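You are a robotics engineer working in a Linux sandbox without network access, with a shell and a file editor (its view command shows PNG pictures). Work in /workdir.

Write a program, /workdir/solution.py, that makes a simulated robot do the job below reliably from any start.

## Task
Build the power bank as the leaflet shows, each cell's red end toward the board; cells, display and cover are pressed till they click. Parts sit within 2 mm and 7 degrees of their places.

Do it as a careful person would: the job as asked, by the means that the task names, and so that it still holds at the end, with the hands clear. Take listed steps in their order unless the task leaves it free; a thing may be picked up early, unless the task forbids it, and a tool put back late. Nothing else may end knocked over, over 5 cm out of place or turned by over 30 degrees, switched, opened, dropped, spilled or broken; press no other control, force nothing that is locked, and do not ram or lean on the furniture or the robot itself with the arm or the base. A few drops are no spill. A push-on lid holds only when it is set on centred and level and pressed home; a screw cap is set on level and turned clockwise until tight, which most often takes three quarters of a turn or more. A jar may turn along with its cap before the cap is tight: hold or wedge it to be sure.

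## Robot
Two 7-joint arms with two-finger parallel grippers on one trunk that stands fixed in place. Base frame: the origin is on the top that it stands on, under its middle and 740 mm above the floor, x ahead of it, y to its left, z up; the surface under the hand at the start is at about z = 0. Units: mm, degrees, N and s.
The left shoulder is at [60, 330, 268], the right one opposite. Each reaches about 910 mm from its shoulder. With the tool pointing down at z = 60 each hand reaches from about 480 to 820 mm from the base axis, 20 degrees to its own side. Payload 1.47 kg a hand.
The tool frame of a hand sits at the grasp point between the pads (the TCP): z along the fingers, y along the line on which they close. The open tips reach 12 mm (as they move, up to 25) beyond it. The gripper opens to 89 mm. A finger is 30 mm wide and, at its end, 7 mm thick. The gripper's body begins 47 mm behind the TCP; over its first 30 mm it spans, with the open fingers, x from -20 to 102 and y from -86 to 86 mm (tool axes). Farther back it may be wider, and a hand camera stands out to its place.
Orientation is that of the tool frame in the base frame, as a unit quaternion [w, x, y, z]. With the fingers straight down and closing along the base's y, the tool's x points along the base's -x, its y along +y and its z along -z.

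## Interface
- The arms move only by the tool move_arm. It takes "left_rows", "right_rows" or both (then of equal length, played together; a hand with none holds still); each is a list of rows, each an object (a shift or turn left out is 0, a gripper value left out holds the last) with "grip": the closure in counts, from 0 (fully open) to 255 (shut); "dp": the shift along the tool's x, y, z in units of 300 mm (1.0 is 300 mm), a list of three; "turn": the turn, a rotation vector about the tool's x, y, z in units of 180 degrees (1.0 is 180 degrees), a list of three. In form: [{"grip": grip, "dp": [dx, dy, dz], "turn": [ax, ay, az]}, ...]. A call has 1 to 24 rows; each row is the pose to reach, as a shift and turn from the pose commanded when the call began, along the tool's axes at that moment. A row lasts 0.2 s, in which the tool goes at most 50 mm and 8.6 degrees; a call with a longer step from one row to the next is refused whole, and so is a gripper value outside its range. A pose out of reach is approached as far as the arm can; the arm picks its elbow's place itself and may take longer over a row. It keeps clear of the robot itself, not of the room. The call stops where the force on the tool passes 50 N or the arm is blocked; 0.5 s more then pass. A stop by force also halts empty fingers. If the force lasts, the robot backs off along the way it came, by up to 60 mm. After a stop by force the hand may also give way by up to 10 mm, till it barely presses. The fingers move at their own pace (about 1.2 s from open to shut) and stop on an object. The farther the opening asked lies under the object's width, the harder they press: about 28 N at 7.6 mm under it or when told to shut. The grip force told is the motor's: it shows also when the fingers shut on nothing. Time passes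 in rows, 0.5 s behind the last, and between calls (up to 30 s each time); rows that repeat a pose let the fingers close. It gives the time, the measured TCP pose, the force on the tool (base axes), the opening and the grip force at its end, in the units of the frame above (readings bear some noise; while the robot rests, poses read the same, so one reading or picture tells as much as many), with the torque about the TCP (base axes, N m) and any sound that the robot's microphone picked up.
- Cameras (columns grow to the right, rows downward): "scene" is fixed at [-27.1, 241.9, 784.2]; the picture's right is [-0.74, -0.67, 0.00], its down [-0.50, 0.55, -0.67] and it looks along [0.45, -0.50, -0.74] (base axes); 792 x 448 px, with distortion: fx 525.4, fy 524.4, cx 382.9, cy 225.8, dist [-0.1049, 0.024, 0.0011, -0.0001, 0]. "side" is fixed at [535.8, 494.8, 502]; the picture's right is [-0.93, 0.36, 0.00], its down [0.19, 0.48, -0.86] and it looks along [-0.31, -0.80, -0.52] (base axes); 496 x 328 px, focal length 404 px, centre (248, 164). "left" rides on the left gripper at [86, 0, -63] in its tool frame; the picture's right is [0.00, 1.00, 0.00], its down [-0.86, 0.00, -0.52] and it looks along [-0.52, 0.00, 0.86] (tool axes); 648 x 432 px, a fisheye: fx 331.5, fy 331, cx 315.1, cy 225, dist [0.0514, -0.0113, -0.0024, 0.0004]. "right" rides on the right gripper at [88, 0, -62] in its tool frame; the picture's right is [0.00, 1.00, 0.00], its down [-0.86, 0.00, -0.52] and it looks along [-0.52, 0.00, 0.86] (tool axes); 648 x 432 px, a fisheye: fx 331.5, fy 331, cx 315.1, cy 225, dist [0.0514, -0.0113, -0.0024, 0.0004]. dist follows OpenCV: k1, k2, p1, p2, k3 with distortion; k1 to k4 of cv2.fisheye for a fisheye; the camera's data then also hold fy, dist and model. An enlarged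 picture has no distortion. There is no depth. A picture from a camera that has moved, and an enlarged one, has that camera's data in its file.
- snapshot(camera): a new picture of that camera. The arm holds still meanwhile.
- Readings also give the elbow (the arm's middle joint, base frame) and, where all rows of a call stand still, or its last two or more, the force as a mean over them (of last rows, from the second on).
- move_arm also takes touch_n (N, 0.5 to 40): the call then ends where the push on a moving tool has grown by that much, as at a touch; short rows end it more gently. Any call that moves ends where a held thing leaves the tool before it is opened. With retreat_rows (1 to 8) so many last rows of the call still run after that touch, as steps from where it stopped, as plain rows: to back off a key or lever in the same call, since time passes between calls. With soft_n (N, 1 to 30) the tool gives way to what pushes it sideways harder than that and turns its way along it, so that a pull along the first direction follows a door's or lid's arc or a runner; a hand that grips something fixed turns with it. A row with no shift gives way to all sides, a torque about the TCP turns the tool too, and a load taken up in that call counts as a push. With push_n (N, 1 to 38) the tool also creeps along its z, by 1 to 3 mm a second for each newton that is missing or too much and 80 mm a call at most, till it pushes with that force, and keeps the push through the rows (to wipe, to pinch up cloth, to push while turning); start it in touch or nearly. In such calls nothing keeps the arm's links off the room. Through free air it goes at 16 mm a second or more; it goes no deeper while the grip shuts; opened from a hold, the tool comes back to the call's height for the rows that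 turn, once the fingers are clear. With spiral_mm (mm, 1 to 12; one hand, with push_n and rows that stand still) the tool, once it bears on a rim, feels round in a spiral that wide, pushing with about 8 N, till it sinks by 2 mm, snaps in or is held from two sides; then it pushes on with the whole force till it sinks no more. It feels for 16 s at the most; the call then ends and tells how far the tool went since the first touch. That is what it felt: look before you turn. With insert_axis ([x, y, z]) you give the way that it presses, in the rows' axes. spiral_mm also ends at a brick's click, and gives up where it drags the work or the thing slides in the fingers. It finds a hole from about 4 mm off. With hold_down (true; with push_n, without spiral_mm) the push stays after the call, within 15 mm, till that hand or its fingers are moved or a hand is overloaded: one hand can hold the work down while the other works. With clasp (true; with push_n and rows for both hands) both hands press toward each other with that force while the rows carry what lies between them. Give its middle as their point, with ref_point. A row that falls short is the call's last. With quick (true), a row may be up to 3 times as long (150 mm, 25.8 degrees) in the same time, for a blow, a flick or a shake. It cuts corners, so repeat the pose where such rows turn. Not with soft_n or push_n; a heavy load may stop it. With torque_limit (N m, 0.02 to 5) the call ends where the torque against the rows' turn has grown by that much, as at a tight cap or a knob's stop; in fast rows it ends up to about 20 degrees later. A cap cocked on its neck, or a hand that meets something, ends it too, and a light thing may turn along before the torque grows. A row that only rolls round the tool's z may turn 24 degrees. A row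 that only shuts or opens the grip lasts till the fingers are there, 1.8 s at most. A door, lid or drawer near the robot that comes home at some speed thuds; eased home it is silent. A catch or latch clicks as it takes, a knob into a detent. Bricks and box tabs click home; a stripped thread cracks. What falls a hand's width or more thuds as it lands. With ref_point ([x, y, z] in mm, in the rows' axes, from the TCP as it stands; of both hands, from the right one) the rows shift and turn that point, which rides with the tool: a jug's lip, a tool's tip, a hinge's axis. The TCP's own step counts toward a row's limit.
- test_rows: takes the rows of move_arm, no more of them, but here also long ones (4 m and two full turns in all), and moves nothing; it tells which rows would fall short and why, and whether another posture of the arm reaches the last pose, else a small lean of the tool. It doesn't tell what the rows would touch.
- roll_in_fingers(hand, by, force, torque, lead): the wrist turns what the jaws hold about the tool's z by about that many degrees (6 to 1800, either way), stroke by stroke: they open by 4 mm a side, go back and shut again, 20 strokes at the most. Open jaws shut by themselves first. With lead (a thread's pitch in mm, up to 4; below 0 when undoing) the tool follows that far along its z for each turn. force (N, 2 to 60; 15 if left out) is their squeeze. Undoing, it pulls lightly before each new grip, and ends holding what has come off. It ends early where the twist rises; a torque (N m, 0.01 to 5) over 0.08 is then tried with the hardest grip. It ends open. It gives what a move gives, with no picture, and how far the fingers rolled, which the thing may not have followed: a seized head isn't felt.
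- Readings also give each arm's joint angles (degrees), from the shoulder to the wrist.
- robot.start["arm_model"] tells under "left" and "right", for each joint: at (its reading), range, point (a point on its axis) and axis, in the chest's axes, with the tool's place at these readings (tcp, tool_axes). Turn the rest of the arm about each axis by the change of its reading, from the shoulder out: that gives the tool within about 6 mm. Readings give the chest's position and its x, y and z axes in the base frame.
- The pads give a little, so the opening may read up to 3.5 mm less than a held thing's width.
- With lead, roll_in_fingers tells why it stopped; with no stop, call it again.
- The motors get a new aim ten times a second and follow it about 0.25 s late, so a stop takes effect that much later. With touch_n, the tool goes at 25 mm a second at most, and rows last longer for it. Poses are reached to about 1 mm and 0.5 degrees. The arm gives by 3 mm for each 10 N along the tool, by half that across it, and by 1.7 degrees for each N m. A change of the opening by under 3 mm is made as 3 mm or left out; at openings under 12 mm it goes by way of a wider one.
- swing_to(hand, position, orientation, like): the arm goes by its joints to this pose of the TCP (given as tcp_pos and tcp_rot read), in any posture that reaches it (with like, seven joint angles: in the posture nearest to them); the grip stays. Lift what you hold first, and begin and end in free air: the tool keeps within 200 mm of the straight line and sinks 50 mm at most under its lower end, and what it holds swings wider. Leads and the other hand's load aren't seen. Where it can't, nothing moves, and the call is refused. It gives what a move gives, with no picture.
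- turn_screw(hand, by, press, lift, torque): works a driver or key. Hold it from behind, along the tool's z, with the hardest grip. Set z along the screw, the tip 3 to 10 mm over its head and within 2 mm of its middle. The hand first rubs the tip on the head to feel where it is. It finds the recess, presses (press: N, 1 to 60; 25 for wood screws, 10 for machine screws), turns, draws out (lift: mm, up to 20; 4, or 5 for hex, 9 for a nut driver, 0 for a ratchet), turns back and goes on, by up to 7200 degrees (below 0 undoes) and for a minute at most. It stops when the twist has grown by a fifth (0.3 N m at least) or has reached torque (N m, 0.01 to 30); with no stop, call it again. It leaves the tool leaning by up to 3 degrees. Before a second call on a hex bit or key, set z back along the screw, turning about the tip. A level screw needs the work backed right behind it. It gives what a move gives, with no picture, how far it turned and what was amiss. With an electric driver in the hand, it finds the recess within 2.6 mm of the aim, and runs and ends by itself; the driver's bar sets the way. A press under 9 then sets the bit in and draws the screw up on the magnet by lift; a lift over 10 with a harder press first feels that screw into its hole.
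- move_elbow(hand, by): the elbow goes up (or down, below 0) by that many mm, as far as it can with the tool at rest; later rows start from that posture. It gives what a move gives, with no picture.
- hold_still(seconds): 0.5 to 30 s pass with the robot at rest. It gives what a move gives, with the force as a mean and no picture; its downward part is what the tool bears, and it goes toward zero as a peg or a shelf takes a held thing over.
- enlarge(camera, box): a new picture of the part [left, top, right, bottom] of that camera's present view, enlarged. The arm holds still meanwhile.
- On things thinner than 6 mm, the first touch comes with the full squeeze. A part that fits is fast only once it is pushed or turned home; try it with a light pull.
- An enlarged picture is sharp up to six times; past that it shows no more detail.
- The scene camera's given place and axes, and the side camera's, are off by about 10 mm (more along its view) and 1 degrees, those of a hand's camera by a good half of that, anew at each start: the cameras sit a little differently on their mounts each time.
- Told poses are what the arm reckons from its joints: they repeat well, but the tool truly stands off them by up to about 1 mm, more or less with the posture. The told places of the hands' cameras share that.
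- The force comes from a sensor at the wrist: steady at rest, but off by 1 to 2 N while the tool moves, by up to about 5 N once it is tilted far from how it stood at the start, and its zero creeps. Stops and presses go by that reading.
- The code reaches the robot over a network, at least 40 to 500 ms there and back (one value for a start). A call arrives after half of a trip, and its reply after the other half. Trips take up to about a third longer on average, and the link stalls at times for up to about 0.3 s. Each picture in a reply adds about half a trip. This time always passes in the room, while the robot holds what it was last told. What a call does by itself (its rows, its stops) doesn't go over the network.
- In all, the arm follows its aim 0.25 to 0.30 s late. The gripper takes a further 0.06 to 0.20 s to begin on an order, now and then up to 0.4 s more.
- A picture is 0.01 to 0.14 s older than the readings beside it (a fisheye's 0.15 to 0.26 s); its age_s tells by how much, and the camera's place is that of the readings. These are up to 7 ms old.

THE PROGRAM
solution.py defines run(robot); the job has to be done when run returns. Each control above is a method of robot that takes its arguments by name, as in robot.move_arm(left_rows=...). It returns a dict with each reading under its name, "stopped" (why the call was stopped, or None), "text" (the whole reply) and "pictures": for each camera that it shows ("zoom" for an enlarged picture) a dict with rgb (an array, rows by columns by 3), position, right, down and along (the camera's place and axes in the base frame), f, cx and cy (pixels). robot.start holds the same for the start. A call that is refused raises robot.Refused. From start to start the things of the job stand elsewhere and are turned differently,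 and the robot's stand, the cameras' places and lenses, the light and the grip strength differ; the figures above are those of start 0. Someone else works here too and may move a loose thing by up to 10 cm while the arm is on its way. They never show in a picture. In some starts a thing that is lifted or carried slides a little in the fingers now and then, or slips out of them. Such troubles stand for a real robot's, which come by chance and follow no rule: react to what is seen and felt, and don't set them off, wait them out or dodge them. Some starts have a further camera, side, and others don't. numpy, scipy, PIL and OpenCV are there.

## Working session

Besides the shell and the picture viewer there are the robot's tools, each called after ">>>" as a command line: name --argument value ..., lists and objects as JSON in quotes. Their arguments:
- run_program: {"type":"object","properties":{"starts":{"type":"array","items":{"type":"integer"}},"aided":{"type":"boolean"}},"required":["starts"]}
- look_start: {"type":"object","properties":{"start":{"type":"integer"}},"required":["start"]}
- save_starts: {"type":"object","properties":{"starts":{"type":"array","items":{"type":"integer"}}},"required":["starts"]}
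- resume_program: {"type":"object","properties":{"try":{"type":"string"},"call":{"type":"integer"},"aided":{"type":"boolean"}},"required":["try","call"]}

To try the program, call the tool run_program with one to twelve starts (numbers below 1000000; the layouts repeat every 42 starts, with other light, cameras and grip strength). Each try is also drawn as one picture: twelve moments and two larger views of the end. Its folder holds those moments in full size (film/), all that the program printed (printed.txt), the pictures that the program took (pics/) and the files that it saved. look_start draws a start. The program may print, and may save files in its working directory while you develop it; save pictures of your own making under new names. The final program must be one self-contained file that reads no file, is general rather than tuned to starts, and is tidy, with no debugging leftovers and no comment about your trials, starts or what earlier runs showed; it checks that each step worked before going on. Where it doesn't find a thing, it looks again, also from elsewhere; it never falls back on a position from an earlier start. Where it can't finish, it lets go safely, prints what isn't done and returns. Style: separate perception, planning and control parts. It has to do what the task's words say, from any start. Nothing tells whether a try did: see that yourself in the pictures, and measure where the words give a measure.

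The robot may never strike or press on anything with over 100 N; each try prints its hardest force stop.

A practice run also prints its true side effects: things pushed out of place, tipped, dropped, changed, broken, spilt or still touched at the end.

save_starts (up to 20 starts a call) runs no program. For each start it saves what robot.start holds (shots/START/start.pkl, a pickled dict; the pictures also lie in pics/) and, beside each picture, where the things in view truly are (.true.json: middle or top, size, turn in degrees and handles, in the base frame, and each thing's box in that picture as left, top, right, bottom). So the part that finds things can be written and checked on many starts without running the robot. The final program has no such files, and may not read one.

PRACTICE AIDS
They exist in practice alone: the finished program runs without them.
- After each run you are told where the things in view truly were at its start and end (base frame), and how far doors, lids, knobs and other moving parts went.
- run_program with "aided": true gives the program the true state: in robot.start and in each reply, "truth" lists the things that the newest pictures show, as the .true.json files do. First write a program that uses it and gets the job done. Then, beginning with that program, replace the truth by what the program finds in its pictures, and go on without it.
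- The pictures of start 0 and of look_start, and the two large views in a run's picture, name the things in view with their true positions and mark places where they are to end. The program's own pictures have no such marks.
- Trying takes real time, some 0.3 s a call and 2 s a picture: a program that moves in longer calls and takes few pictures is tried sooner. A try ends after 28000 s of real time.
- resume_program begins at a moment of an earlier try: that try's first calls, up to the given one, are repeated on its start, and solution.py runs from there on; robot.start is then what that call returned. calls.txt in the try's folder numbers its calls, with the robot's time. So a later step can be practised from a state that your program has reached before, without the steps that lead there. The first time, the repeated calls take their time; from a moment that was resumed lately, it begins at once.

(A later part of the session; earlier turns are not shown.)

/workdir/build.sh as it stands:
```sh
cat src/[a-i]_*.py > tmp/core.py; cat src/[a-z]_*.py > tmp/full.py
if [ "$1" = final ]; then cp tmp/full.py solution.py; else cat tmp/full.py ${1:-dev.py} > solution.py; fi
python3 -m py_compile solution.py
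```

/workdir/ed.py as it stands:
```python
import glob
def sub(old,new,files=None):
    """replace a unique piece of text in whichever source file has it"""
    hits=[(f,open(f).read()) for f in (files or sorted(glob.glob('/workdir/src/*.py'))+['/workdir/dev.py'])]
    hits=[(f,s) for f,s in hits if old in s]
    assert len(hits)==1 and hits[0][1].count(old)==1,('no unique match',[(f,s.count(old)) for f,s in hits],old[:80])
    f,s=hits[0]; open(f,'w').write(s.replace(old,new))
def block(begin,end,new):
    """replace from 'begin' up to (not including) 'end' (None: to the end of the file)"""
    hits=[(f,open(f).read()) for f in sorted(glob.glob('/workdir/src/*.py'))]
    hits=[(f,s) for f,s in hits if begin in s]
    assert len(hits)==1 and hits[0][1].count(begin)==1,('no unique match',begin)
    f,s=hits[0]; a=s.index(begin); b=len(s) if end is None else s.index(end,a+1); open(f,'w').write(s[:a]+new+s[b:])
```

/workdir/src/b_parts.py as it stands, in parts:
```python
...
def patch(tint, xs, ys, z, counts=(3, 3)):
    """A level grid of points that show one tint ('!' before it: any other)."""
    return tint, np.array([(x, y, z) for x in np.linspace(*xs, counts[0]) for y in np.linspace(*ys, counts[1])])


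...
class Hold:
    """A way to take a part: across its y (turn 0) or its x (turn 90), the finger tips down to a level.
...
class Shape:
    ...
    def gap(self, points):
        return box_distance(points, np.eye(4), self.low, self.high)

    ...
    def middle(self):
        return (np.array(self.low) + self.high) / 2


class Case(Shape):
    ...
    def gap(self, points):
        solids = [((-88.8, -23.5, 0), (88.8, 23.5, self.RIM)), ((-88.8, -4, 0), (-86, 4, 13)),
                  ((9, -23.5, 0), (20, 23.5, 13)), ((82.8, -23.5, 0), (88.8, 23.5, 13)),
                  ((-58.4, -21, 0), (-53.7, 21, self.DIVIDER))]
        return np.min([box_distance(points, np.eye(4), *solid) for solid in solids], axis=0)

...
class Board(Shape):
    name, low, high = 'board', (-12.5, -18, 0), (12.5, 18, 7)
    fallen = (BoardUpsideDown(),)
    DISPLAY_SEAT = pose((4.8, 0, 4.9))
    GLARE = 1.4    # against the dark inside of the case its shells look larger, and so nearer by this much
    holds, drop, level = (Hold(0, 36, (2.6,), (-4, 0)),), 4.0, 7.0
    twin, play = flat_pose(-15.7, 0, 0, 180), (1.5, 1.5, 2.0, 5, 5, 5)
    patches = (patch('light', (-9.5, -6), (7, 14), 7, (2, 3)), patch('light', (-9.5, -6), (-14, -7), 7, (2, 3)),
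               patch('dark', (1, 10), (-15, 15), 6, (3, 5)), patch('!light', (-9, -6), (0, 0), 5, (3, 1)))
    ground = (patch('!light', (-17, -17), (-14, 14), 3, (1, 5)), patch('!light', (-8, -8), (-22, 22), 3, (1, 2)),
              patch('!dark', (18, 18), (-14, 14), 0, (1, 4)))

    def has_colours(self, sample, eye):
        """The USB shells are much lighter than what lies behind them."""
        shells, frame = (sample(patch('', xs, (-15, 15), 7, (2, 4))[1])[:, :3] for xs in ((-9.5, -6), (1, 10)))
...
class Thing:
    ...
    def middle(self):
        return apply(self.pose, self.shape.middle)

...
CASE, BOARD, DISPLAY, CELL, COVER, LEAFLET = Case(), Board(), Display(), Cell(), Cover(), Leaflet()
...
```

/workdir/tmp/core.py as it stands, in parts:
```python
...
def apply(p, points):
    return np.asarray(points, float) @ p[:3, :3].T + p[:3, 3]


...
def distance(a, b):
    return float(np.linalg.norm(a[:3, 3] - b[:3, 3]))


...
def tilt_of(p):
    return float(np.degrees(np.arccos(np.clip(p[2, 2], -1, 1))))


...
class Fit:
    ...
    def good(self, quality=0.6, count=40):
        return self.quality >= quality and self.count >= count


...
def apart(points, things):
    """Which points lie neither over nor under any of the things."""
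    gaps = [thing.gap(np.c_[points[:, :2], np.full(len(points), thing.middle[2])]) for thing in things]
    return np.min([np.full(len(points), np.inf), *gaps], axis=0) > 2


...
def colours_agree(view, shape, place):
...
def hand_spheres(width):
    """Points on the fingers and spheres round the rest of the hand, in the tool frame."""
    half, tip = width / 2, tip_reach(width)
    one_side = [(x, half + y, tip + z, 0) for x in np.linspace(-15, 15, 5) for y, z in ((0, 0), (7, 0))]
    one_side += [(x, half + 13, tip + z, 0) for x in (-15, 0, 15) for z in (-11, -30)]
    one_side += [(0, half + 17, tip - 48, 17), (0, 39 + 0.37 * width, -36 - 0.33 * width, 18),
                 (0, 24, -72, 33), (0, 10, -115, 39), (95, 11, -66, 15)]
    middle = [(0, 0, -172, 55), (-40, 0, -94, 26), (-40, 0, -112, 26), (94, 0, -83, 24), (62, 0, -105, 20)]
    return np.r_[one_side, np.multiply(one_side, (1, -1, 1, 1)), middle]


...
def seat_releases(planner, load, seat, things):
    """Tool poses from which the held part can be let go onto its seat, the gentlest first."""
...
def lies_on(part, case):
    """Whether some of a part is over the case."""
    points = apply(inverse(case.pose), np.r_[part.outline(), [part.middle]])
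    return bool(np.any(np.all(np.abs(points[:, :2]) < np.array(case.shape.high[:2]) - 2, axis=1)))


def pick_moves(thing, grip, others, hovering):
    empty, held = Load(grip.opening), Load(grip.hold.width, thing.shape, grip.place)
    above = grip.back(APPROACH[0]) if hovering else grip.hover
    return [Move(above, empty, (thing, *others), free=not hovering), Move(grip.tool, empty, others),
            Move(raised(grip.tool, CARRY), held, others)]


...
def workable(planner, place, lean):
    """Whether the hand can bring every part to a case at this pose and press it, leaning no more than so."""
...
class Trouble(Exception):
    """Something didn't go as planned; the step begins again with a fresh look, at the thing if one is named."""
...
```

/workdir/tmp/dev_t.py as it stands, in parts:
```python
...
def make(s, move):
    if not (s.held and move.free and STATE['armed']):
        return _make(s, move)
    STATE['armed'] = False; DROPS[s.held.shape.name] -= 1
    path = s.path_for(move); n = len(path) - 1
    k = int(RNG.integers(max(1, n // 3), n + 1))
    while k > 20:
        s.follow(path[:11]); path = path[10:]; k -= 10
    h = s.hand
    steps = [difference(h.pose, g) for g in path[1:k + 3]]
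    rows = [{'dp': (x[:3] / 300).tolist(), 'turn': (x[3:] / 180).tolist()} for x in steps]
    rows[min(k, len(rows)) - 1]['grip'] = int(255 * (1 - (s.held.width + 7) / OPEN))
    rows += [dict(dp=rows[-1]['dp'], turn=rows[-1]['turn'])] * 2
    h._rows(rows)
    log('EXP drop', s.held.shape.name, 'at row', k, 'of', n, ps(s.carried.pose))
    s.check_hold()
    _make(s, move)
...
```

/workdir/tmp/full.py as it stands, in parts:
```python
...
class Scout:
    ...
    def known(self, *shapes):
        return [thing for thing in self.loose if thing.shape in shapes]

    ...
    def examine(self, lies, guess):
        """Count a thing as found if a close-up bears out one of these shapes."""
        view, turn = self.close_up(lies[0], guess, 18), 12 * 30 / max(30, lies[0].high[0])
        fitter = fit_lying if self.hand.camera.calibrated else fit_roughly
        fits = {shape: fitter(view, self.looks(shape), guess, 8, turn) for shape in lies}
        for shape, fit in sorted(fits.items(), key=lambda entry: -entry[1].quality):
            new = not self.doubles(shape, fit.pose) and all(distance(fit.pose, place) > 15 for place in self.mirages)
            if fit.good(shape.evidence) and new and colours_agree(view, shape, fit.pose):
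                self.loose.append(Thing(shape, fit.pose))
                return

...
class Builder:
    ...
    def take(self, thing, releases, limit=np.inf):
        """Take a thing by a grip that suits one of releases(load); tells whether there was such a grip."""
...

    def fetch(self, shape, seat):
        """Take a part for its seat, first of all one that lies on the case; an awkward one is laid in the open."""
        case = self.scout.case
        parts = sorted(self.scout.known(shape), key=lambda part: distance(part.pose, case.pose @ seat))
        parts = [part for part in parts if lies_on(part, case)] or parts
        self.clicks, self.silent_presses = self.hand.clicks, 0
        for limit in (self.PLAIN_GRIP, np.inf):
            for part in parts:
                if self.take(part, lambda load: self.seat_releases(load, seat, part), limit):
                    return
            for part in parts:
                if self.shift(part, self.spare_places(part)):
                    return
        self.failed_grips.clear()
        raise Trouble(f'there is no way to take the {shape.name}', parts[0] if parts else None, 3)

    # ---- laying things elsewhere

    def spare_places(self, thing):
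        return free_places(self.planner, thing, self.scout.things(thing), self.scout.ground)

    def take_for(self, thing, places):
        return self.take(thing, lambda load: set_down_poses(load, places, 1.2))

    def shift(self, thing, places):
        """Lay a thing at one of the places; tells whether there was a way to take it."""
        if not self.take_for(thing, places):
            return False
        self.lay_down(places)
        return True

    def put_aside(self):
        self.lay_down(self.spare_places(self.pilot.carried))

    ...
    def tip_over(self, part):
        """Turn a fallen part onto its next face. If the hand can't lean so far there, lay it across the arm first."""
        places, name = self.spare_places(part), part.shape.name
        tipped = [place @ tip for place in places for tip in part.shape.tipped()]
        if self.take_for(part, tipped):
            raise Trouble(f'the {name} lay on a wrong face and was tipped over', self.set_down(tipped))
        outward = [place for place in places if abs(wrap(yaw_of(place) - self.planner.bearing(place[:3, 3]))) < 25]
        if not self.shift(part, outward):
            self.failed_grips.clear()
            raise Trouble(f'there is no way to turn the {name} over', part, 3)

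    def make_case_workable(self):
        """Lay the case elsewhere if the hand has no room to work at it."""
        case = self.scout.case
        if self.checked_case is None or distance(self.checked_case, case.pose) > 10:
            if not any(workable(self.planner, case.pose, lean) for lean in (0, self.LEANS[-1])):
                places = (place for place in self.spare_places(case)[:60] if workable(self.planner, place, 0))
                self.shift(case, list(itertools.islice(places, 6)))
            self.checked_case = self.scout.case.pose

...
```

View /workdir/runs/037_start46/film.png

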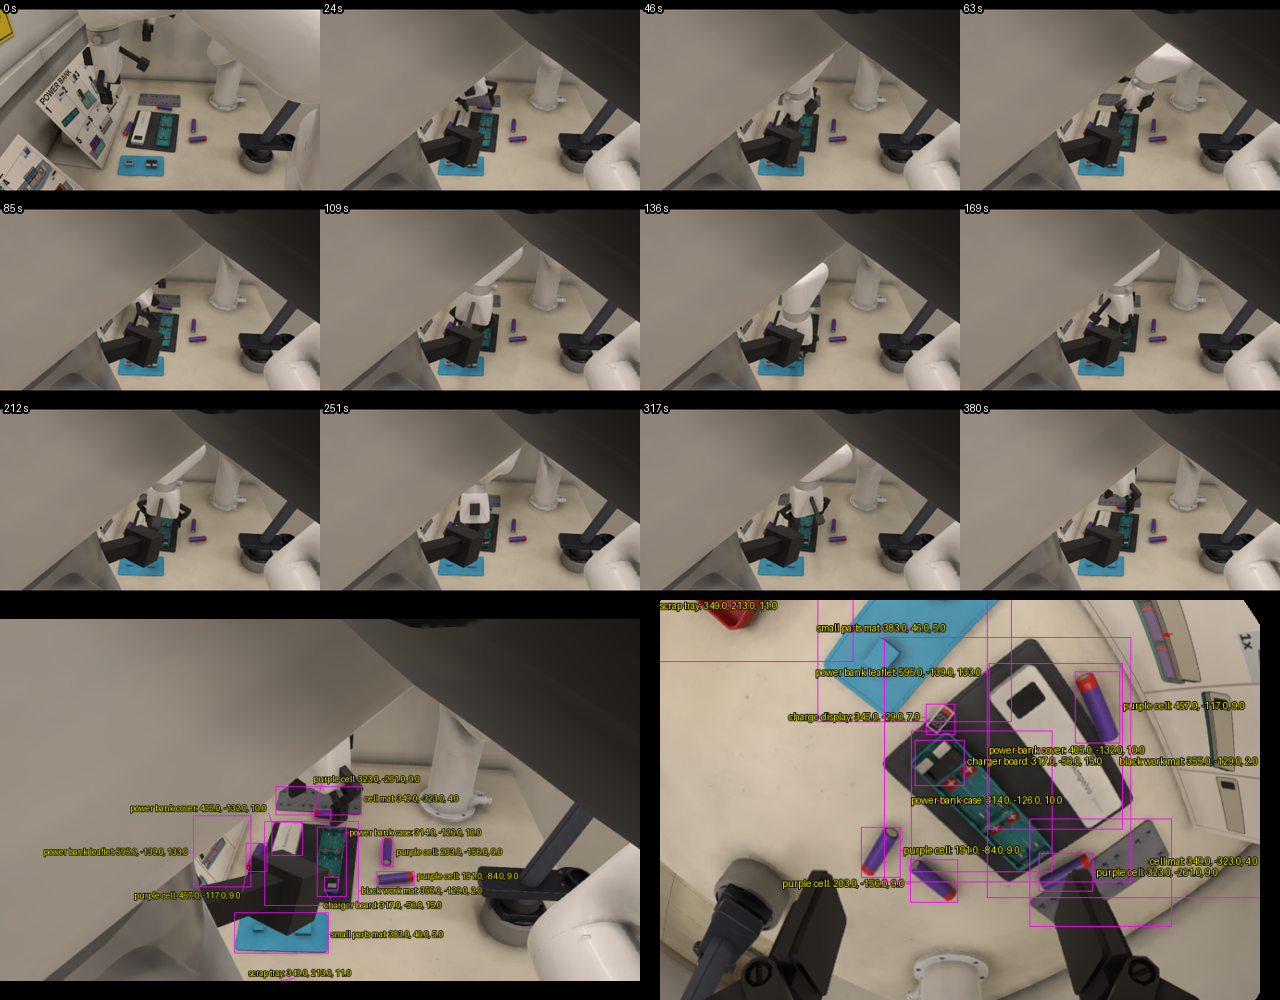

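```bash
cd /workdir && sed -n 385,540p runs/037_start46/log.txt | grep -v "examine\|fit_lying" | cut -c1-190; sed -n 185,216p runs/037_start46/log.txt | grep -v "examine\|fit_lying" | cut -c1-190
```

```text
< sweep 5.5s leaflet 0.78 (589.9 -136.9 0.0 | 0.0 0.0 -93.2)
  fit p57 refit case span 3 q 0.97 n 555 (313.4 -127.1 3.6 | -0.1 -0.0 -93.6) d [0.3 0.2 0.4 0.  0.  0. ]
  fit p58 refit display span 3 q 1.00 n 212 (344.9 -29.6 3.2 | 0.0 -0.0 -84.0) d [ 0.1 -0.  -0.2 -0.  -0.  -0. ]
< review 6.2s 
> fetch display
> plan display(344.9 -29.6 3.2 | 0.0 -0.0 -84.0)
< plan 0.7s None
> shift display(344.9 -29.6 3.2 | 0.0 -0.0 -84.0)
> plan display(344.9 -29.6 3.2 | 0.0 -0.0 -84.0)
< plan 1.0s cost 35 open 17.4 swing False (341.8 -29.9 35.2 | 180.0 -30.0 6.0)
  #161 move_arm 1 {} grip 205 [319.  -49.  110.1] w 16.7 F [ 0.1 -0.2  0.3]    
  #162 move_arm 10 {}  [314.8 -35.3  87.7] w 16.7 F [ 0.  -0.5  1.3]   [  9  -9  44 156 -42  17  73] 
  #163 move_arm 2 {}  [314.6 -33.1  82.6] w 16.7 F [ 0.5 -0.5  1.1]    
  #164 hold_still 0 {}  [314.5 -33.   82.7] w 16.7 F [ 0.4 -0.4  1.2]    
  fit p59 refit display span 3 q 1.00 n 212 (344.7 -29.8 3.2 | -0.0 -0.0 -84.0) d [ 0.2 -0.3  0.  -0.   0.  -0.1]
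  fit p60 refit case span 3 q 0.83 n 474 (313.1 -127.5 2.9 | -0.1 -0.2 -93.5) d [ 0.4 -0.3 -0.7  0.  -0.1  0.1]
  fit p60 refit case span 3 q 0.91 n 474 (312.9 -127.8 2.2 | 0.1 -0.6 -93.4) d [ 0.7 -0.5 -1.3  0.2 -0.6  0.2]
> plan display(344.7 -29.8 3.2 | -0.0 -0.0 -84.0)
< plan 0.1s cost 35 open 17.4 swing False (341.5 -30.1 35.3 | 180.0 -30.0 6.0)
  #167 move_arm 4 {}  [331.1 -31.   54.3] w 16.7 F [ 0.3 -0.5  1.2]    
  #168 move_arm 9 {'touch_n': 4.0}  [337.2 -31.   42.1] w 16.7 F [ 0.7 -0.2  2. ]  stopped in row 8 (right hand): the force on the tool changed [ -4  11  54 148 -88  28 123] 
!! display: the fingers met something on the way to the display
  #169 move_arm 5 {}  [319.8 -32.3  72.8] w 16.7 F [ 0.4 -0.4  1. ]    
> review
  #170 move_arm 1 {} grip 0 [320.1 -32.9  72.6] w 88.7 F [ 0.2 -0.3  1.1]    
  #171 move_arm 7 {}  [355.4 -35.2 109.7] w 88.7 F [ 0.3 -0.1 -0.1]    
  #172 hold_still 0 {}  [355.2 -35.2 109.5] w 88.7 F [ 0.2 -0.2  0.1]    
  fit p61 refit case span 3 q 0.95 n 549 (313.2 -127.2 3.2 | -0.1 -0.3 -93.3) d [-0.6  0.3  1.  -0.2  0.3  0.1]
  fit p62 refit cover span 3 q 0.89 n 358 (405.0 -133.0 3.5 | -0.0 -0.0 -93.6) d [-0.1  0.5  0.4 -0.  -0.   0. ]
  fit p62 refit cover span 3 q 0.89 n 358 (404.9 -133.0 3.1 | -0.0 -0.4 -93.5) d [-0.1  0.4 -0.  -0.  -0.4  0.1]
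  fit p63 refit display span 3 q 1.00 n 212 (344.8 -29.8 3.1 | -0.0 -0.0 -84.0) d [-0.   0.1 -0.1 -0.   0.   0. ]
< review 1.1s 
> fetch display
> plan display(344.8 -29.8 3.1 | -0.0 -0.0 -84.0)
< plan 0.1s cost 18 open 35.0 swing False (345.2 -32.9 35.2 | 180.0 30.0 -84.0)
  #176 move_arm 1 {} grip 155 [355.1 -35.2 109.7] w 34.8 F [ 0.1 -0.2 -0.1]    
  #177 move_arm 10 {}  [348.1 -60.1  83.1] w 34.8 F [0.5 0.  1. ]   [  4  -3  32 151  63  31  66] 
  #178 hold_still 0 {}  [348.2 -60.3  83.2] w 34.8 F [0.4 0.  0.7]    
  fit p64 refit display span 3 q 0.95 n 201 (344.9 -30.0 3.0 | -0.0 -0.0 -84.1) d [ 0.2  0.1 -0.1  0.  -0.  -0.1]
  fit p64 refit display span 3 q 0.98 n 201 (344.9 -30.1 3.1 | 0.1 -0.2 -84.2) d [ 0.4  0.1 -0.1  0.1 -0.2 -0.2]
  fit p65 refit case span 3 q 0.92 n 476 (313.4 -127.2 3.3 | -0.1 -0.2 -93.5) d [ 0.   0.2  0.1 -0.   0.2 -0.2]
  fit p65 refit case span 3 q 0.92 n 477 (313.4 -127.2 3.2 | -0.1 -0.1 -93.5) d [-0.   0.2  0.  -0.1  0.2 -0.2]
> plan display(344.9 -30.0 3.0 | -0.0 -0.0 -84.1)
< plan 0.1s cost 18 open 35.0 swing False (345.2 -33.2 35.1 | 180.0 30.0 -84.1)
  #181 move_arm 4 {}  [346.1 -43.8  53.7] w 34.8 F [ 0.6 -0.1  0.7]    
  #182 move_arm 9 {'touch_n': 4.0}  [345.5 -36.2  41.6] w 35.1 F [ 0.1 -0.1  1.9]  stopped in row 9 (right hand): the force on the tool changed [  7   8  34 148  71  21  58] 
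!! display: the fingers met something on the way to the display
  #183 move_arm 5 {}  [347.1 -54.6  71.9] w 34.8 F [ 0.6 -0.1  0.6]    
> review
  #184 move_arm 1 {} grip 0 [347.3 -54.1  71.6] w 88.3 F [ 0.4 -0.2  0.5]    
  #185 move_arm 9 {}  [344.1 -41.2 109.5] w 88.3 F [ 0.2  0.  -0.3]   [ -8  -2  53 140   3  42 137] 
  #186 hold_still 0 {}  [344.  -41.6 109.5] w 88.3 F [ 0.1 -0.2 -0.2]    
  fit p66 refit case span 3 q 0.98 n 510 (313.2 -127.2 3.4 | -0.1 -0.1 -93.5) d [-0.  -0.3  0.2 -0.1  0.1 -0. ]
  fit p67 refit cover span 3 q 1.00 n 282 (404.8 -132.8 3.1 | -0.0 -0.0 -93.6) d [-0.3 -0.2 -0.4 -0.  -0.  -0. ]
  fit p68 refit display span 3 q 0.91 n 209 (344.5 -29.8 3.5 | -0.0 -0.0 -84.0) d [-0.2 -0.4  0.4  0.   0.   0.1]
  fit p68 refit display span 3 q 0.89 n 209 (344.6 -29.6 3.3 | 0.7 0.4 -84.3) d [-0.4 -0.3  0.3  0.7  0.4 -0.2]
< review 0.8s 
> fetch display
> plan display(344.5 -29.8 3.5 | -0.0 -0.0 -84.0)
< plan 0.1s cost 18 open 35.0 swing False (344.9 -33.0 35.5 | -180.0 -30.0 96.0)
  #190 move_arm 1 {} grip 155 [344.1 -41.4 109.5] w 35.5 F [ 0.  -0.2 -0.1]    
  #191 move_arm 10 {}  [344.5 -48.4 100.1] w 35.5 F [0.2 0.1 0.1]   [  0  -5  43 147  23  33  50] 
  #192 move_arm 10 {}  [347.6 -55.2  91.1] w 35.5 F [0.2 0.1 0.5]   [  7  -5  32 150  45  30 -41] 
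  #193 move_arm 8 {}  [347.1 -60.2  82.8] w 35.5 F [0.3 0.  0.6]    
  #194 hold_still 0 {}  [347.4 -60.1  82.9] w 35.5 F [0.4 0.  0.6]    
  fit p69 refit display span 3 q 1.00 n 212 (345.1 -29.7 3.3 | -0.0 -0.0 -84.0) d [-0.   0.5 -0.1 -0.  -0.  -0. ]
  fit p70 refit case span 3 q 0.85 n 215 (313.5 -128.3 2.5 | -0.3 0.6 -93.5) d [ 1.1  0.4 -0.9 -0.2  0.6  0. ]
  fit p70 refit case span 3 q 0.86 n 215 (313.5 -128.3 2.5 | -0.3 0.7 -93.5) d [ 1.1  0.4 -0.9 -0.2  0.8 -0. ]
> plan display(345.1 -29.7 3.3 | -0.0 -0.0 -84.0)
< plan 0.0s None
> plan display(345.1 -29.7 3.3 | -0.0 -0.0 -84.0)
< plan 0.0s None
> shift display(345.1 -29.7 3.3 | -0.0 -0.0 -84.0)
> plan display(345.1 -29.7 3.3 | -0.0 -0.0 -84.0)
< plan 0.2s cost 35 open 17.4 swing False (341.9 -30.1 35.4 | -180.0 30.0 -174.0)
  #197 move_arm 1 {} grip 205 [347.4 -60.1  82.9] w 17.7 F [0.5 0.  0.6]    
  #198 move_arm 10 {}  [325.3 -42.2  83. ] w 17.7 F [ 0.3 -0.2  0.7]   [  -3  -11   57  162   12    3 -112] 
  #199 move_arm 5 {}  [315.1 -32.2  83. ] w 17.7 F [ 0.4 -0.5  0.9]    
  #200 hold_still 0 {}  [315.1 -32.3  82.9] w 17.7 F [ 0.4 -0.6  1. ]    
  fit p71 refit display span 3 q 1.00 n 212 (344.8 -29.5 2.7 | -0.0 -0.0 -84.0) d [-0.3 -0.2 -0.6  0.  -0.   0. ]
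  fit p72 refit case span 3 q 0.96 n 439 (313.1 -127.1 3.3 | 0.2 0.1 -93.2) d [-1.2 -0.4  0.8  0.4 -0.4  0.2]
> plan display(344.8 -29.5 2.7 | -0.0 -0.0 -84.0)
< plan 0.2s cost 28 open 23.0 swing False (341.7 -29.8 34.8 | -180.0 30.0 -174.0)
  #203 move_arm 1 {} grip 189 [315.1 -32.2  82.9] w 23.6 F [ 0.5 -0.6  0.9]    
  #204 move_arm 4 {}  [330.  -31.1  53.8] w 23.6 F [ 0.5 -0.4  0.9]    
  #205 move_arm 9 {'touch_n': 4.0}  [338.1 -30.5  41.7] w 23.6 F [ 0.4 -0.4  1. ]  stopped in row 8 (right hand): the force on the tool changed [ -48  -27  107  158   -8   -3 -113] 
!! display: the fingers met something on the way to the display
  #206 move_arm 5 {}  [320.2 -32.1  71.3] w 23.6 F [ 0.1 -0.5  1. ]    
> review
  #207 move_arm 1 {} grip 0 [320.6 -32.4  71.5] w 88.3 F [ 0.2 -0.4  0.9]    
  #208 move_arm 7 {}  [334.8 -22.8 110.5] w 88.3 F [ 0.1 -0.1 -0.2]    
  #209 hold_still 0 {}  [334.9 -23.  110.4] w 88.3 F [ 0.1 -0.1 -0.2]    
  fit p73 refit case span 3 q 0.98 n 482 (314.2 -126.8 3.1 | 0.0 0.0 -93.4) d [-0.4  1.1 -0.2 -0.1 -0.1 -0.2]
  fit p74 refit cover span 3 q 1.00 n 279 (404.6 -132.5 3.6 | 0.0 -0.0 -93.5) d [-0.2 -0.2  0.5  0.  -0.   0.1]
  fit p75 refit display span 3 q 1.00 n 212 (345.0 -29.4 2.7 | -0.0 -0.0 -84.0) d [-0.1  0.2 -0.   0.  -0.   0. ]
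< review 1.1s 
> fetch display
> plan display(345.0 -29.4 2.7 | -0.0 -0.0 -84.0)
< plan 0.2s cost 18 open 35.0 swing False (345.4 -32.6 34.7 | -180.0 -30.0 96.0)
  #213 move_arm 1 {} grip 155 [334.9 -22.9 110.4] w 34.4 F [ 0.   0.  -0.2]    
  #214 move_arm 9 {}  [349.1 -60.3  82.5] w 34.4 F [0.7 0.  0.6]   [ -17   -4   53  151   64   32 -116] 
  #215 hold_still 0 {}  [348.7 -60.   82.4] w 34.4 F [0.4 0.1 0.5]    
  fit p76 refit display span 3 q 1.00 n 212 (345.0 -29.6 3.2 | -0.0 -0.0 -84.0) d [ 0.2 -0.   0.5 -0.  -0.  -0. ]
  fit p77 refit case span 3 q 0.87 n 213 (314.2 -128.0 2.3 | -0.2 0.6 -93.4) d [ 1.2 -0.  -0.8 -0.2  0.6  0. ]
  fit p77 refit case span 3 q 0.87 n 214 (314.1 -128.0 2.3 | -0.3 0.8 -93.4) d [ 1.1 -0.  -0.8 -0.3  0.8 -0. ]
> plan display(345.0 -29.6 3.2 | -0.0 -0.0 -84.0)
< plan 0.0s None
> plan display(345.0 -29.6 3.2 | -0.0 -0.0 -84.0)
< plan 0.0s None
> shift display(345.0 -29.6 3.2 | -0.0 -0.0 -84.0)
> plan display(345.0 -29.6 3.2 | -0.0 -0.0 -84.0)
< plan 0.0s None
< shift 0.0s 
> plan display(345.0 -29.6 3.2 | -0.0 -0.0 -84.0)
< plan 0.0s None
> shift display(345.0 -29.6 3.2 | -0.0 -0.0 -84.0)
> plan display(345.0 -29.6 3.2 | -0.0 -0.0 -84.0)
< plan 0.0s None
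< shift 0.0s 
!! display: there is no way to take the display
> review
  #218 move_arm 1 {} grip 0 [348.7 -60.1  82.3] w 88.7 F [0.4 0.2 0.5]    
  #219 move_arm 4 {}  [355.2 -50.4 107.8] w 88.7 F [-0.1  0.1 -0.1]    
  #220 hold_still 0 {}  [355.6 -50.5 108.1] w 88.7 F [0.4 0.2 0.1]    
  fit p78 refit case span 3 q 0.90 n 461 (314.2 -127.1 3.2 | -0.1 0.2 -93.4) d [-0.9 -0.1  0.9  0.  -0.4 -0. ]
  fit p78 refit case span 3 q 0.95 n 461 (314.1 -127.1 3.3 | -0.2 -0.0 -93.4) d [-0.9 -0.1  1.  -0.  -0.6 -0. ]
  fit p79 refit cover span 3 q 1.00 n 299 (405.0 -133.0 3.2 | 0.0 -0.0 -93.6) d [ 0.5  0.4 -0.4 -0.   0.  -0.1]
  fit p80 refit display span 3 q 1.00 n 212 (344.9 -29.7 2.8 | 0.0 -0.0 -84.0) d [ 0.1 -0.1 -0.4  0.  -0.   0. ]
< review 0.9s 
> fetch display
> plan display(344.9 -29.7 2.8 | 0.0 -0.0 -84.0)
< plan 0.8s None
> shift display(344.9 -29.7 2.8 | 0.0 -0.0 -84.0)
> plan display(344.9 -29.7 2.8 | 0.0 -0.0 -84.0)
< plan 0.8s None
< shift 0.8s 
> plan display(344.9 -29.7 2.8 | 0.0 -0.0 -84.0)
< plan 0.7s None
> shift display(344.9 -29.7 2.8 | 0.0 -0.0 -84.0)
> plan display(344.9 -29.7 2.8 | 0.0 -0.0 -84.0)
< plan 0.8s None
< shift 0.8s 
!! display: there is no way to take the display
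> review
  #224 move_arm 10 {}  [312.3 -58.1 109.4] w 88.7 F [ 0.1  0.  -0.1]   [-28 -28  76 145  37  50 -98] 
< sweep 2.7s leaflet 0.78 (589.9 -136.9 0.0 | 0.0 0.0 -93.2)
  fit p38 refit case span 3 q 0.94 n 478 (313.3 -127.3 3.5 | -0.1 -0.0 -93.6) d [ 0.1  0.1 -0.  -0.  -0.  -0. ]
  fit p38 refit case span 3 q 0.94 n 478 (313.3 -127.3 3.5 | -0.1 -0.0 -93.6) d [ 0.1  0.1 -0.  -0.  -0.  -0. ]
  fit p39 refit board span 3 q 0.96 n 106 (322.4 -57.5 5.8 | 0.0 0.0 -94.2) d [-0.1 -0.   0.2  0.   0.  -0. ]
< review 3.4s 
rests_on board [ 1.9  5.1 -5.9  0.1  0.  -0.6] False
> fetch board
> plan board(322.8 -58.2 4.6 | 0.0 0.0 -94.2)
< plan 0.0s None
> shift board(322.8 -58.2 4.6 | 0.0 0.0 -94.2)
> plan board(322.8 -58.2 4.6 | 0.0 0.0 -94.2)
< plan 0.0s None
< shift 0.0s 
> plan board(322.8 -58.2 4.6 | 0.0 0.0 -94.2)
< plan 0.0s None
> shift board(322.8 -58.2 4.6 | 0.0 0.0 -94.2)
> plan board(322.8 -58.2 4.6 | 0.0 0.0 -94.2)
< plan 0.0s None
< shift 0.0s 
!! board: there is no way to take the board
> review
  #110 move_arm 5 {}  [313.2 -52.  109.8] w 88.7 F [0.2 0.  0.1]    
  #111 hold_still 0 {}  [313.2 -51.8 109.8] w 88.7 F [ 0.2 -0.1  0. ]    
```

```bash
cd /workdir && grep -n "!!\|EXP" runs/037_start47/log.txt runs/037_start45/log.txt runs/037_start9/log.txt | cut -c1-150; n=$(grep -n "no way to turn" runs/037_start47/log.txt | cut -d: -f1); sed -n "$((n-14)),$((n+22))p" runs/037_start47/log.txt | grep -v "examine\|fit_lying" | cut -c1-170
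```

```text
runs/037_start47/log.txt:122:EXP drop board at row 7 of 13 (373.7 -88.8 32.6 | 0.2 -0.1 -46.3)
runs/037_start47/log.txt:123:!! board: the board slipped out of the fingers
runs/037_start47/log.txt:188:EXP drop board at row 4 of 7 (369.2 -151.7 32.1 | 0.5 -0.0 -26.2)
runs/037_start47/log.txt:189:!! board: the board slipped out of the fingers
runs/037_start47/log.txt:352:EXP drop display at row 11 of 13 (371.7 -174.5 36.4 | 0.1 0.2 -19.5)
runs/037_start47/log.txt:353:!! display: the display slipped out of the fingers
runs/037_start47/log.txt:443:EXP drop display at row 3 of 5 (371.4 -173.2 38.3 | 0.1 0.0 -19.8)
runs/037_start47/log.txt:444:!! display: the display slipped out of the fingers
runs/037_start47/log.txt:485:!! display: there is no way to turn the display over
runs/037_start47/log.txt:590:EXP drop display at row 1 of 3 (371.3 -174.2 38.5 | 0.0 0.1 -20.0)
runs/037_start47/log.txt:591:!! display: the display slipped out of the fingers
runs/037_start47/log.txt:760:EXP drop cell at row 16 of 27 (411.0 -201.3 43.5 | 0.1 0.2 -19.5)
runs/037_start47/log.txt:761:!! cell: the cell slipped out of the fingers
runs/037_start47/log.txt:800:EXP drop cell at row 1 of 5 (414.0 -194.2 42.8 | -0.4 1.2 -6.8)
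runs/037_start47/log.txt:801:!! cell: the cell slipped out of the fingers
runs/037_start47/log.txt:842:EXP drop cell at row 5 of 5 (412.2 -200.6 42.9 | -0.2 0.1 -19.8)
runs/037_start47/log.txt:843:!! cell: the cell slipped out of the fingers
runs/037_start47/log.txt:1133:EXP drop cover at row 7 of 12 (398.1 -134.3 35.5 | -0.0 0.1 -40.4)
runs/037_start47/log.txt:1134:!! cover: the cover slipped out of the fingers
runs/037_start47/log.txt:1177:EXP drop cover at row 7 of 8 (460.9 -129.3 35.4 | 0.0 -0.1 -19.5)
runs/037_start47/log.txt:1178:!! cover: the cover slipped out of the fingers
runs/037_start47/log.txt:1269:!! The power bank is built.
runs/037_start45/log.txt:111:EXP drop board at row 7 of 8 (361.9 -66.6 33.5 | -0.2 0.0 -89.8)
runs/037_start45/log.txt:112:!! board: the board slipped out of the fingers
runs/037_start45/log.txt:294:EXP drop board at row 6 of 13 (331.0 -154.6 39.2 | -0.2 -0.1 -86.4)
runs/037_start45/log.txt:295:!! board: the board slipped out of the fingers
runs/037_start45/log.txt:433:EXP drop display at row 3 of 6 (373.1 -46.5 38.8 | 0.2 0.3 -96.0)
runs/037_start45/log.txt:434:!! display: the display slipped out of the fingers
runs/037_start45/log.txt:522:!! display: the display lay on a wrong face and was tipped over
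runs/037_start45/log.txt:697:EXP drop display at row 1 of 5 (360.1 -45.6 38.6 | 0.1 -0.1 -102.1)
runs/037_start45/log.txt:698:!! display: the display slipped out of the fingers
runs/037_start45/log.txt:935:EXP drop display at row 1 of 4 (359.6 -58.0 38.8 | 0.7 -5.2 -94.5)
runs/037_start45/log.txt:936:!! display: the display slipped out of the fingers
runs/037_start45/log.txt:1701:EXP drop cell at row 12 of 31 (374.6 -116.6 45.1 | 0.4 0.0 -41.2)
runs/037_start45/log.txt:1702:!! cell: the cell slipped out of the fingers
runs/037_start45/log.txt:1734:EXP drop cell at row 5 of 11 (364.0 -118.6 45.9 | 0.8 -1.4 -65.4)
runs/037_start45/log.txt:1735:!! cell: the cell slipped out of the fingers
runs/037_start45/log.txt:1770:EXP drop cell at row 4 of 7 (357.1 -118.9 45.2 | 0.9 -1.7 -85.0)
runs/037_start45/log.txt:1771:!! cell: the cell slipped out of the fingers
runs/037_start45/log.txt:2065:EXP drop cover at row 19 of 19 (438.2 -138.6 37.6 | 0.0 0.1 -90.7)
runs/037_start45/log.txt:2066:!! cover: the cover slipped out of the fingers
runs/037_start45/log.txt:2099:EXP drop cover at row 2 of 2 (438.7 -140.8 37.0 | 0.1 -0.4 -90.9)
runs/037_start45/log.txt:2100:!! cover: the cover slipped out of the fingers
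runs/037_start45/log.txt:2179:!! The power bank is built.
runs/037_start9/log.txt:150:EXP drop board at row 1 of 5 (273.7 -14.6 32.4 | 0.3 -0.0 -87.2)
runs/037_start9/log.txt:151:!! board: the board slipped out of the fingers
runs/037_start9/log.txt:350:EXP drop board at row 4 of 12 (317.7 -100.4 33.4 | 0.0 0.0 -86.7)
runs/037_start9/log.txt:351:!! board: the board slipped out of the fingers
runs/037_start9/log.txt:418:!! board: there is no way to take the board
runs/037_start9/log.txt:449:!! board: there is no way to take the board
runs/037_start9/log.txt:483:!! board: there is no way to take the board
runs/037_start9/log.txt:505:!! board: there is no way to take the board
runs/037_start9/log.txt:528:!! board: there is no way to take the board
runs/037_start9/log.txt:550:!! board: there is no way to take the board
runs/037_start9/log.txt:572:!! board: there is no way to take the board
runs/037_start9/log.txt:574:!! Not built in: board, display, cell, cell, cell, cell, cover
< sweep 1.4s leaflet 0.73 (647.1 -142.5 0.0 | 0.0 0.0 -90.5)
  fit p70 refit case span 3 q 0.85 n 473 (434.1 -197.1 2.7 | -0.1 0.1 -19.5) d [ 0.3 -0.2  0.1  0.  -0.1  0. ]
  fit p70 refit case span 3 q 0.85 n 473 (434.1 -197.1 2.7 | -0.1 0.1 -19.4) d [ 0.3 -0.2  0.1  0.1 -0.1  0. ]
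< review 2.1s 
> plan display(556.6 -33.6 3.3 | -5.1 -36.9 -3.6)
< plan 0.0s None
> shift display(556.6 -33.6 3.3 | -5.1 -36.9 -3.6)
> plan display(556.6 -33.6 3.3 | -5.1 -36.9 -3.6)
< plan 0.0s None
< shift 0.0s 
!! display: there is no way to turn the display over
> review
  #176 move_arm 8 {}  [544.2 -25.1 109.5] w 88.8 F [0.  0.3 0.4]    
  #177 hold_still 0 {}  [544.3 -25.4 109.1] w 88.8 F [0.  0.1 0.3]    
  fit p71 refit cell span 3 q 0.90 n 171 (469.0 -43.2 12.0 | 0.0 0.0 156.3) d [ 0.3 -1.3 -1.1  0.  -0.  -0. ]
  fit p71 refit cell span 3 q 0.92 n 171 (469.0 -43.2 12.1 | 0.0 -0.4 156.1) d [ 0.4 -1.4 -1.   0.  -0.4 -0.2]
  fit p72 refit display span 3 q 0.52 n 112 (573.2 -55.6 -38.2 | 0.0 0.0 -0.4) d [ 18.  -20.9 -41.5   0.    0.    3.2]
  fit p72 refit display span 3 q 0.53 n 76 (558.4 -30.2 2.6 | -6.5 -29.4 0.0) d [ 0.9  3.6 -1.2  0.5  7.2  3.8]
  fit p72 refit display span 12 q 0.29 n 112 (554.1 -30.7 3.6 | 0.0 -0.0 -0.3) d [-2.6  2.7  0.4  0.  -0.   3.2]
  fit p72 refit display span 12 q 0.51 n 76 (558.6 -25.8 2.2 | -8.8 -29.5 0.1) d [ 0.6  8.  -1.1 -1.6  7.   4. ]
> sweep
  snapshot p73 (544.3 -25.4 109.1 | -179.9 -0.1 136.1)
```

```bash
cd /workdir && cat > tmp/e59.py <<'EOF'
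from ed import *
sub("""    one_side += [(x, half + 13, tip + z, 0) for x in (-15, 0, 15) for z in (-11, -30)]
""","""    one_side += [(x, half + y, tip - z, 0) for x in (-15, 15) for z in (5.5, 11, 17, 23) for y in (0, min(7 + z / 2, 13))]
    one_side += [(x, half + 13, tip - z, 0) for x, z in ((0, 11), (-15, 30), (0, 30), (15, 30))]
""")
sub("""    holds, drop, level = (Hold(0, 36, (2.6,), (-4, 0)),), 4.0, 7.0
""","""    holds, drop, level = (Hold(0, 36, (2.6,), (-4, 0)), Hold(90, 24.7, (2.6,), (0, 6, -6), cost=23)), 4.0, 7.0
""")
sub("""            if fit.good(shape.evidence) and new and colours_agree(view, shape, fit.pose):
""","""            if new and fit.good(shape.evidence + tilt_of(fit.pose) / 200) and colours_agree(view, shape, fit.pose):
""")
block("    def fetch(self, shape, seat):","    # ---- laying things elsewhere",'''    def fetch(self, shape, seat):
        """Take a part for its seat; an awkward one is laid in the open first."""
        def take_any(limit):
            return any(self.take(part, lambda load: self.seat_releases(load, seat, part), limit)
                       for part in self.choices(shape, seat))

        self.clicks, self.silent_presses = self.hand.clicks, 0
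        if take_any(self.PLAIN_GRIP):
            return
        moved = any(map(self.move_away, self.choices(shape, seat)))
        if not ((moved and take_any(self.PLAIN_GRIP)) or take_any(np.inf)):
            self.make_room([*self.choices(shape, seat), Thing(shape, self.scout.case.pose @ seat)], 'take')

    def choices(self, shape, seat):
        """The parts for a seat, the nearest first; but if some lie on the case, only those."""
        case = self.scout.case
        parts = sorted(self.scout.known(shape), key=lambda part: distance(part.pose, case.pose @ seat))
        return [part for part in parts if lies_on(part, case)] or parts

    def make_room(self, parts, purpose):
        """With no way to any of these parts, lay a thing elsewhere that hems one of them in."""
        self.failed_grips.clear()
        for part, thing in sorted(itertools.product(parts, self.scout.loose), key=lambda pair: spacing(*pair)):
            if spacing(part, thing) < 25 and apart(part.middle[None], [thing])[0] and self.move_away(thing):
                raise Trouble(f'the {thing.shape.name} was in the way', part)
        raise Trouble(f'there is no way to {purpose} the {parts[0].shape.name}', parts[0], 3)

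''')
sub("""    def put_aside(self):
""","""    def move_away(self, thing):
        \"\"\"Lay a thing in the open; the case, where the hand can work at it.\"\"\"
        places = self.spare_places(thing)
        if thing.shape is CASE:
            places = list(itertools.islice((place for place in places[:60] if workable(self.planner, place, 0)), 6))
        return self.shift(thing, places)

    def put_aside(self):
""")
sub("""        if not self.shift(part, outward):
            self.failed_grips.clear()
            raise Trouble(f'there is no way to turn the {name} over', part, 3)
""","""        if self.shift(part, outward):
            raise Trouble(f'the {name} lies on a wrong face')
        self.make_room([part], 'turn')
""")
sub("""                places = (place for place in self.spare_places(case)[:60] if workable(self.planner, place, 0))
                self.shift(case, list(itertools.islice(places, 6)))
""","""                self.move_away(case)
""")
sub("""def pick_moves(thing, grip, others, hovering):
""","""def spacing(a, b):
    \"\"\"About how far two things are apart.\"\"\"
    low, high = a.shape.low, a.shape.high
    points = patch('', (low[0], high[0]), (low[1], high[1]), a.shape.middle[2], (9, 3))[1]
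    return float(b.gap(apply(a.pose, points)).min())


def pick_moves(thing, grip, others, hovering):
""")
EOF
PYTHONPATH=. python3 tmp/e59.py && awk 'length>120' src/*.py; cat dev.py tmp/dev_s.py > tmp/dev_t.py; sh build.sh tmp/dev_t.py; cat tmp/plantest.py | head -60
```

```text
    one_side += [(x, half + y, tip - z, 0) for x in (-15, 15) for z in (5.5, 11, 17, 23) for y in (0, min(7 + z / 2, 13))]
import sys,time; sys.path.insert(0,'.'); sys.path.insert(0,'tmp')
from full import *
from truth import things as tth, start
np.set_printoptions(precision=1,suppress=True,linewidth=200)
def tp(t):
    c=np.array(t['centre']); 
    if 'cell' not in t['name']: c[2]=t['foot_top_z'][0]
    else: c[2]=max(c[2],9.2)
    return pose(c,rot('z',t['yaw']))
SH={'purple cell':CELL,'power bank case':CASE,'power bank cover':COVER,'charger board':BOARD,'charge display':DISPLAY,'power bank leaflet':LEAFLET}
def setup(s):
    d=start(s); arm=Arm(d,'right'); room=Room(arm.shoulder,Arm(d,'left').shoulder); T={}
    for t in tth(s):
        if t['name'] in SH:
            p=tp(t)
            if t['name'] in('power bank case','power bank cover'): p[2,3]=t['centre'][2]-6.8
            T.setdefault(SH[t['name']].name,[]).append(Thing(SH[t['name']],p))
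    room.leaflet=T['leaflet'][0]
    return d,Planner(arm,room),T
def worst(P,q,load,things=()):
    m=P.margins(np.atleast_2d(q),load,things); nh=len(load.spheres()); nw=int((P.owners>0).sum()); no=nh+int((P.owners>=4).sum())
    i,j=np.unravel_index(m.argmin(),m.shape)
    n='hand%s'%load.spheres()[j] if j<nh else 'wall link%d'%P.owners[P.owners>0][j-nh] if j<nh+nw else 'own%d'%(j-nh-nw) if j<nh+nw+no else 'joint%d'%(j-nh-nw-no+1)
    return '%.1f@%d %s'%(m.min(),i,n)
```

```bash
cd /workdir && cat > tmp/e60.py <<'EOF'
from ed import *
sub("""    one_side += [(x, half + y, tip - z, 0) for x in (-15, 15) for z in (5.5, 11, 17, 23) for y in (0, min(7 + z / 2, 13))]
""","""    one_side += [(x, half + y, tip - z, 0) for z, thickness in ((5.5, 10), (11, 13), (17, 13), (23, 13))
                 for x in (-15, 15) for y in (0, thickness)]
""")
EOF
PYTHONPATH=. python3 tmp/e60.py && awk 'length>120' src/*.py; sed -i 's/^DROPS = .*/DROPS = dict(board=3, display=3, cell=1, cover=1)/; s/max(1, n \/\/ 3), n + 1/max(1, n \/\/ 4), max(2, n - 1)/' tmp/dev_s.py; cat dev.py tmp/dev_s.py > tmp/dev_t.py; sh build.sh tmp/dev_t.py
```

```text
(no output)
```

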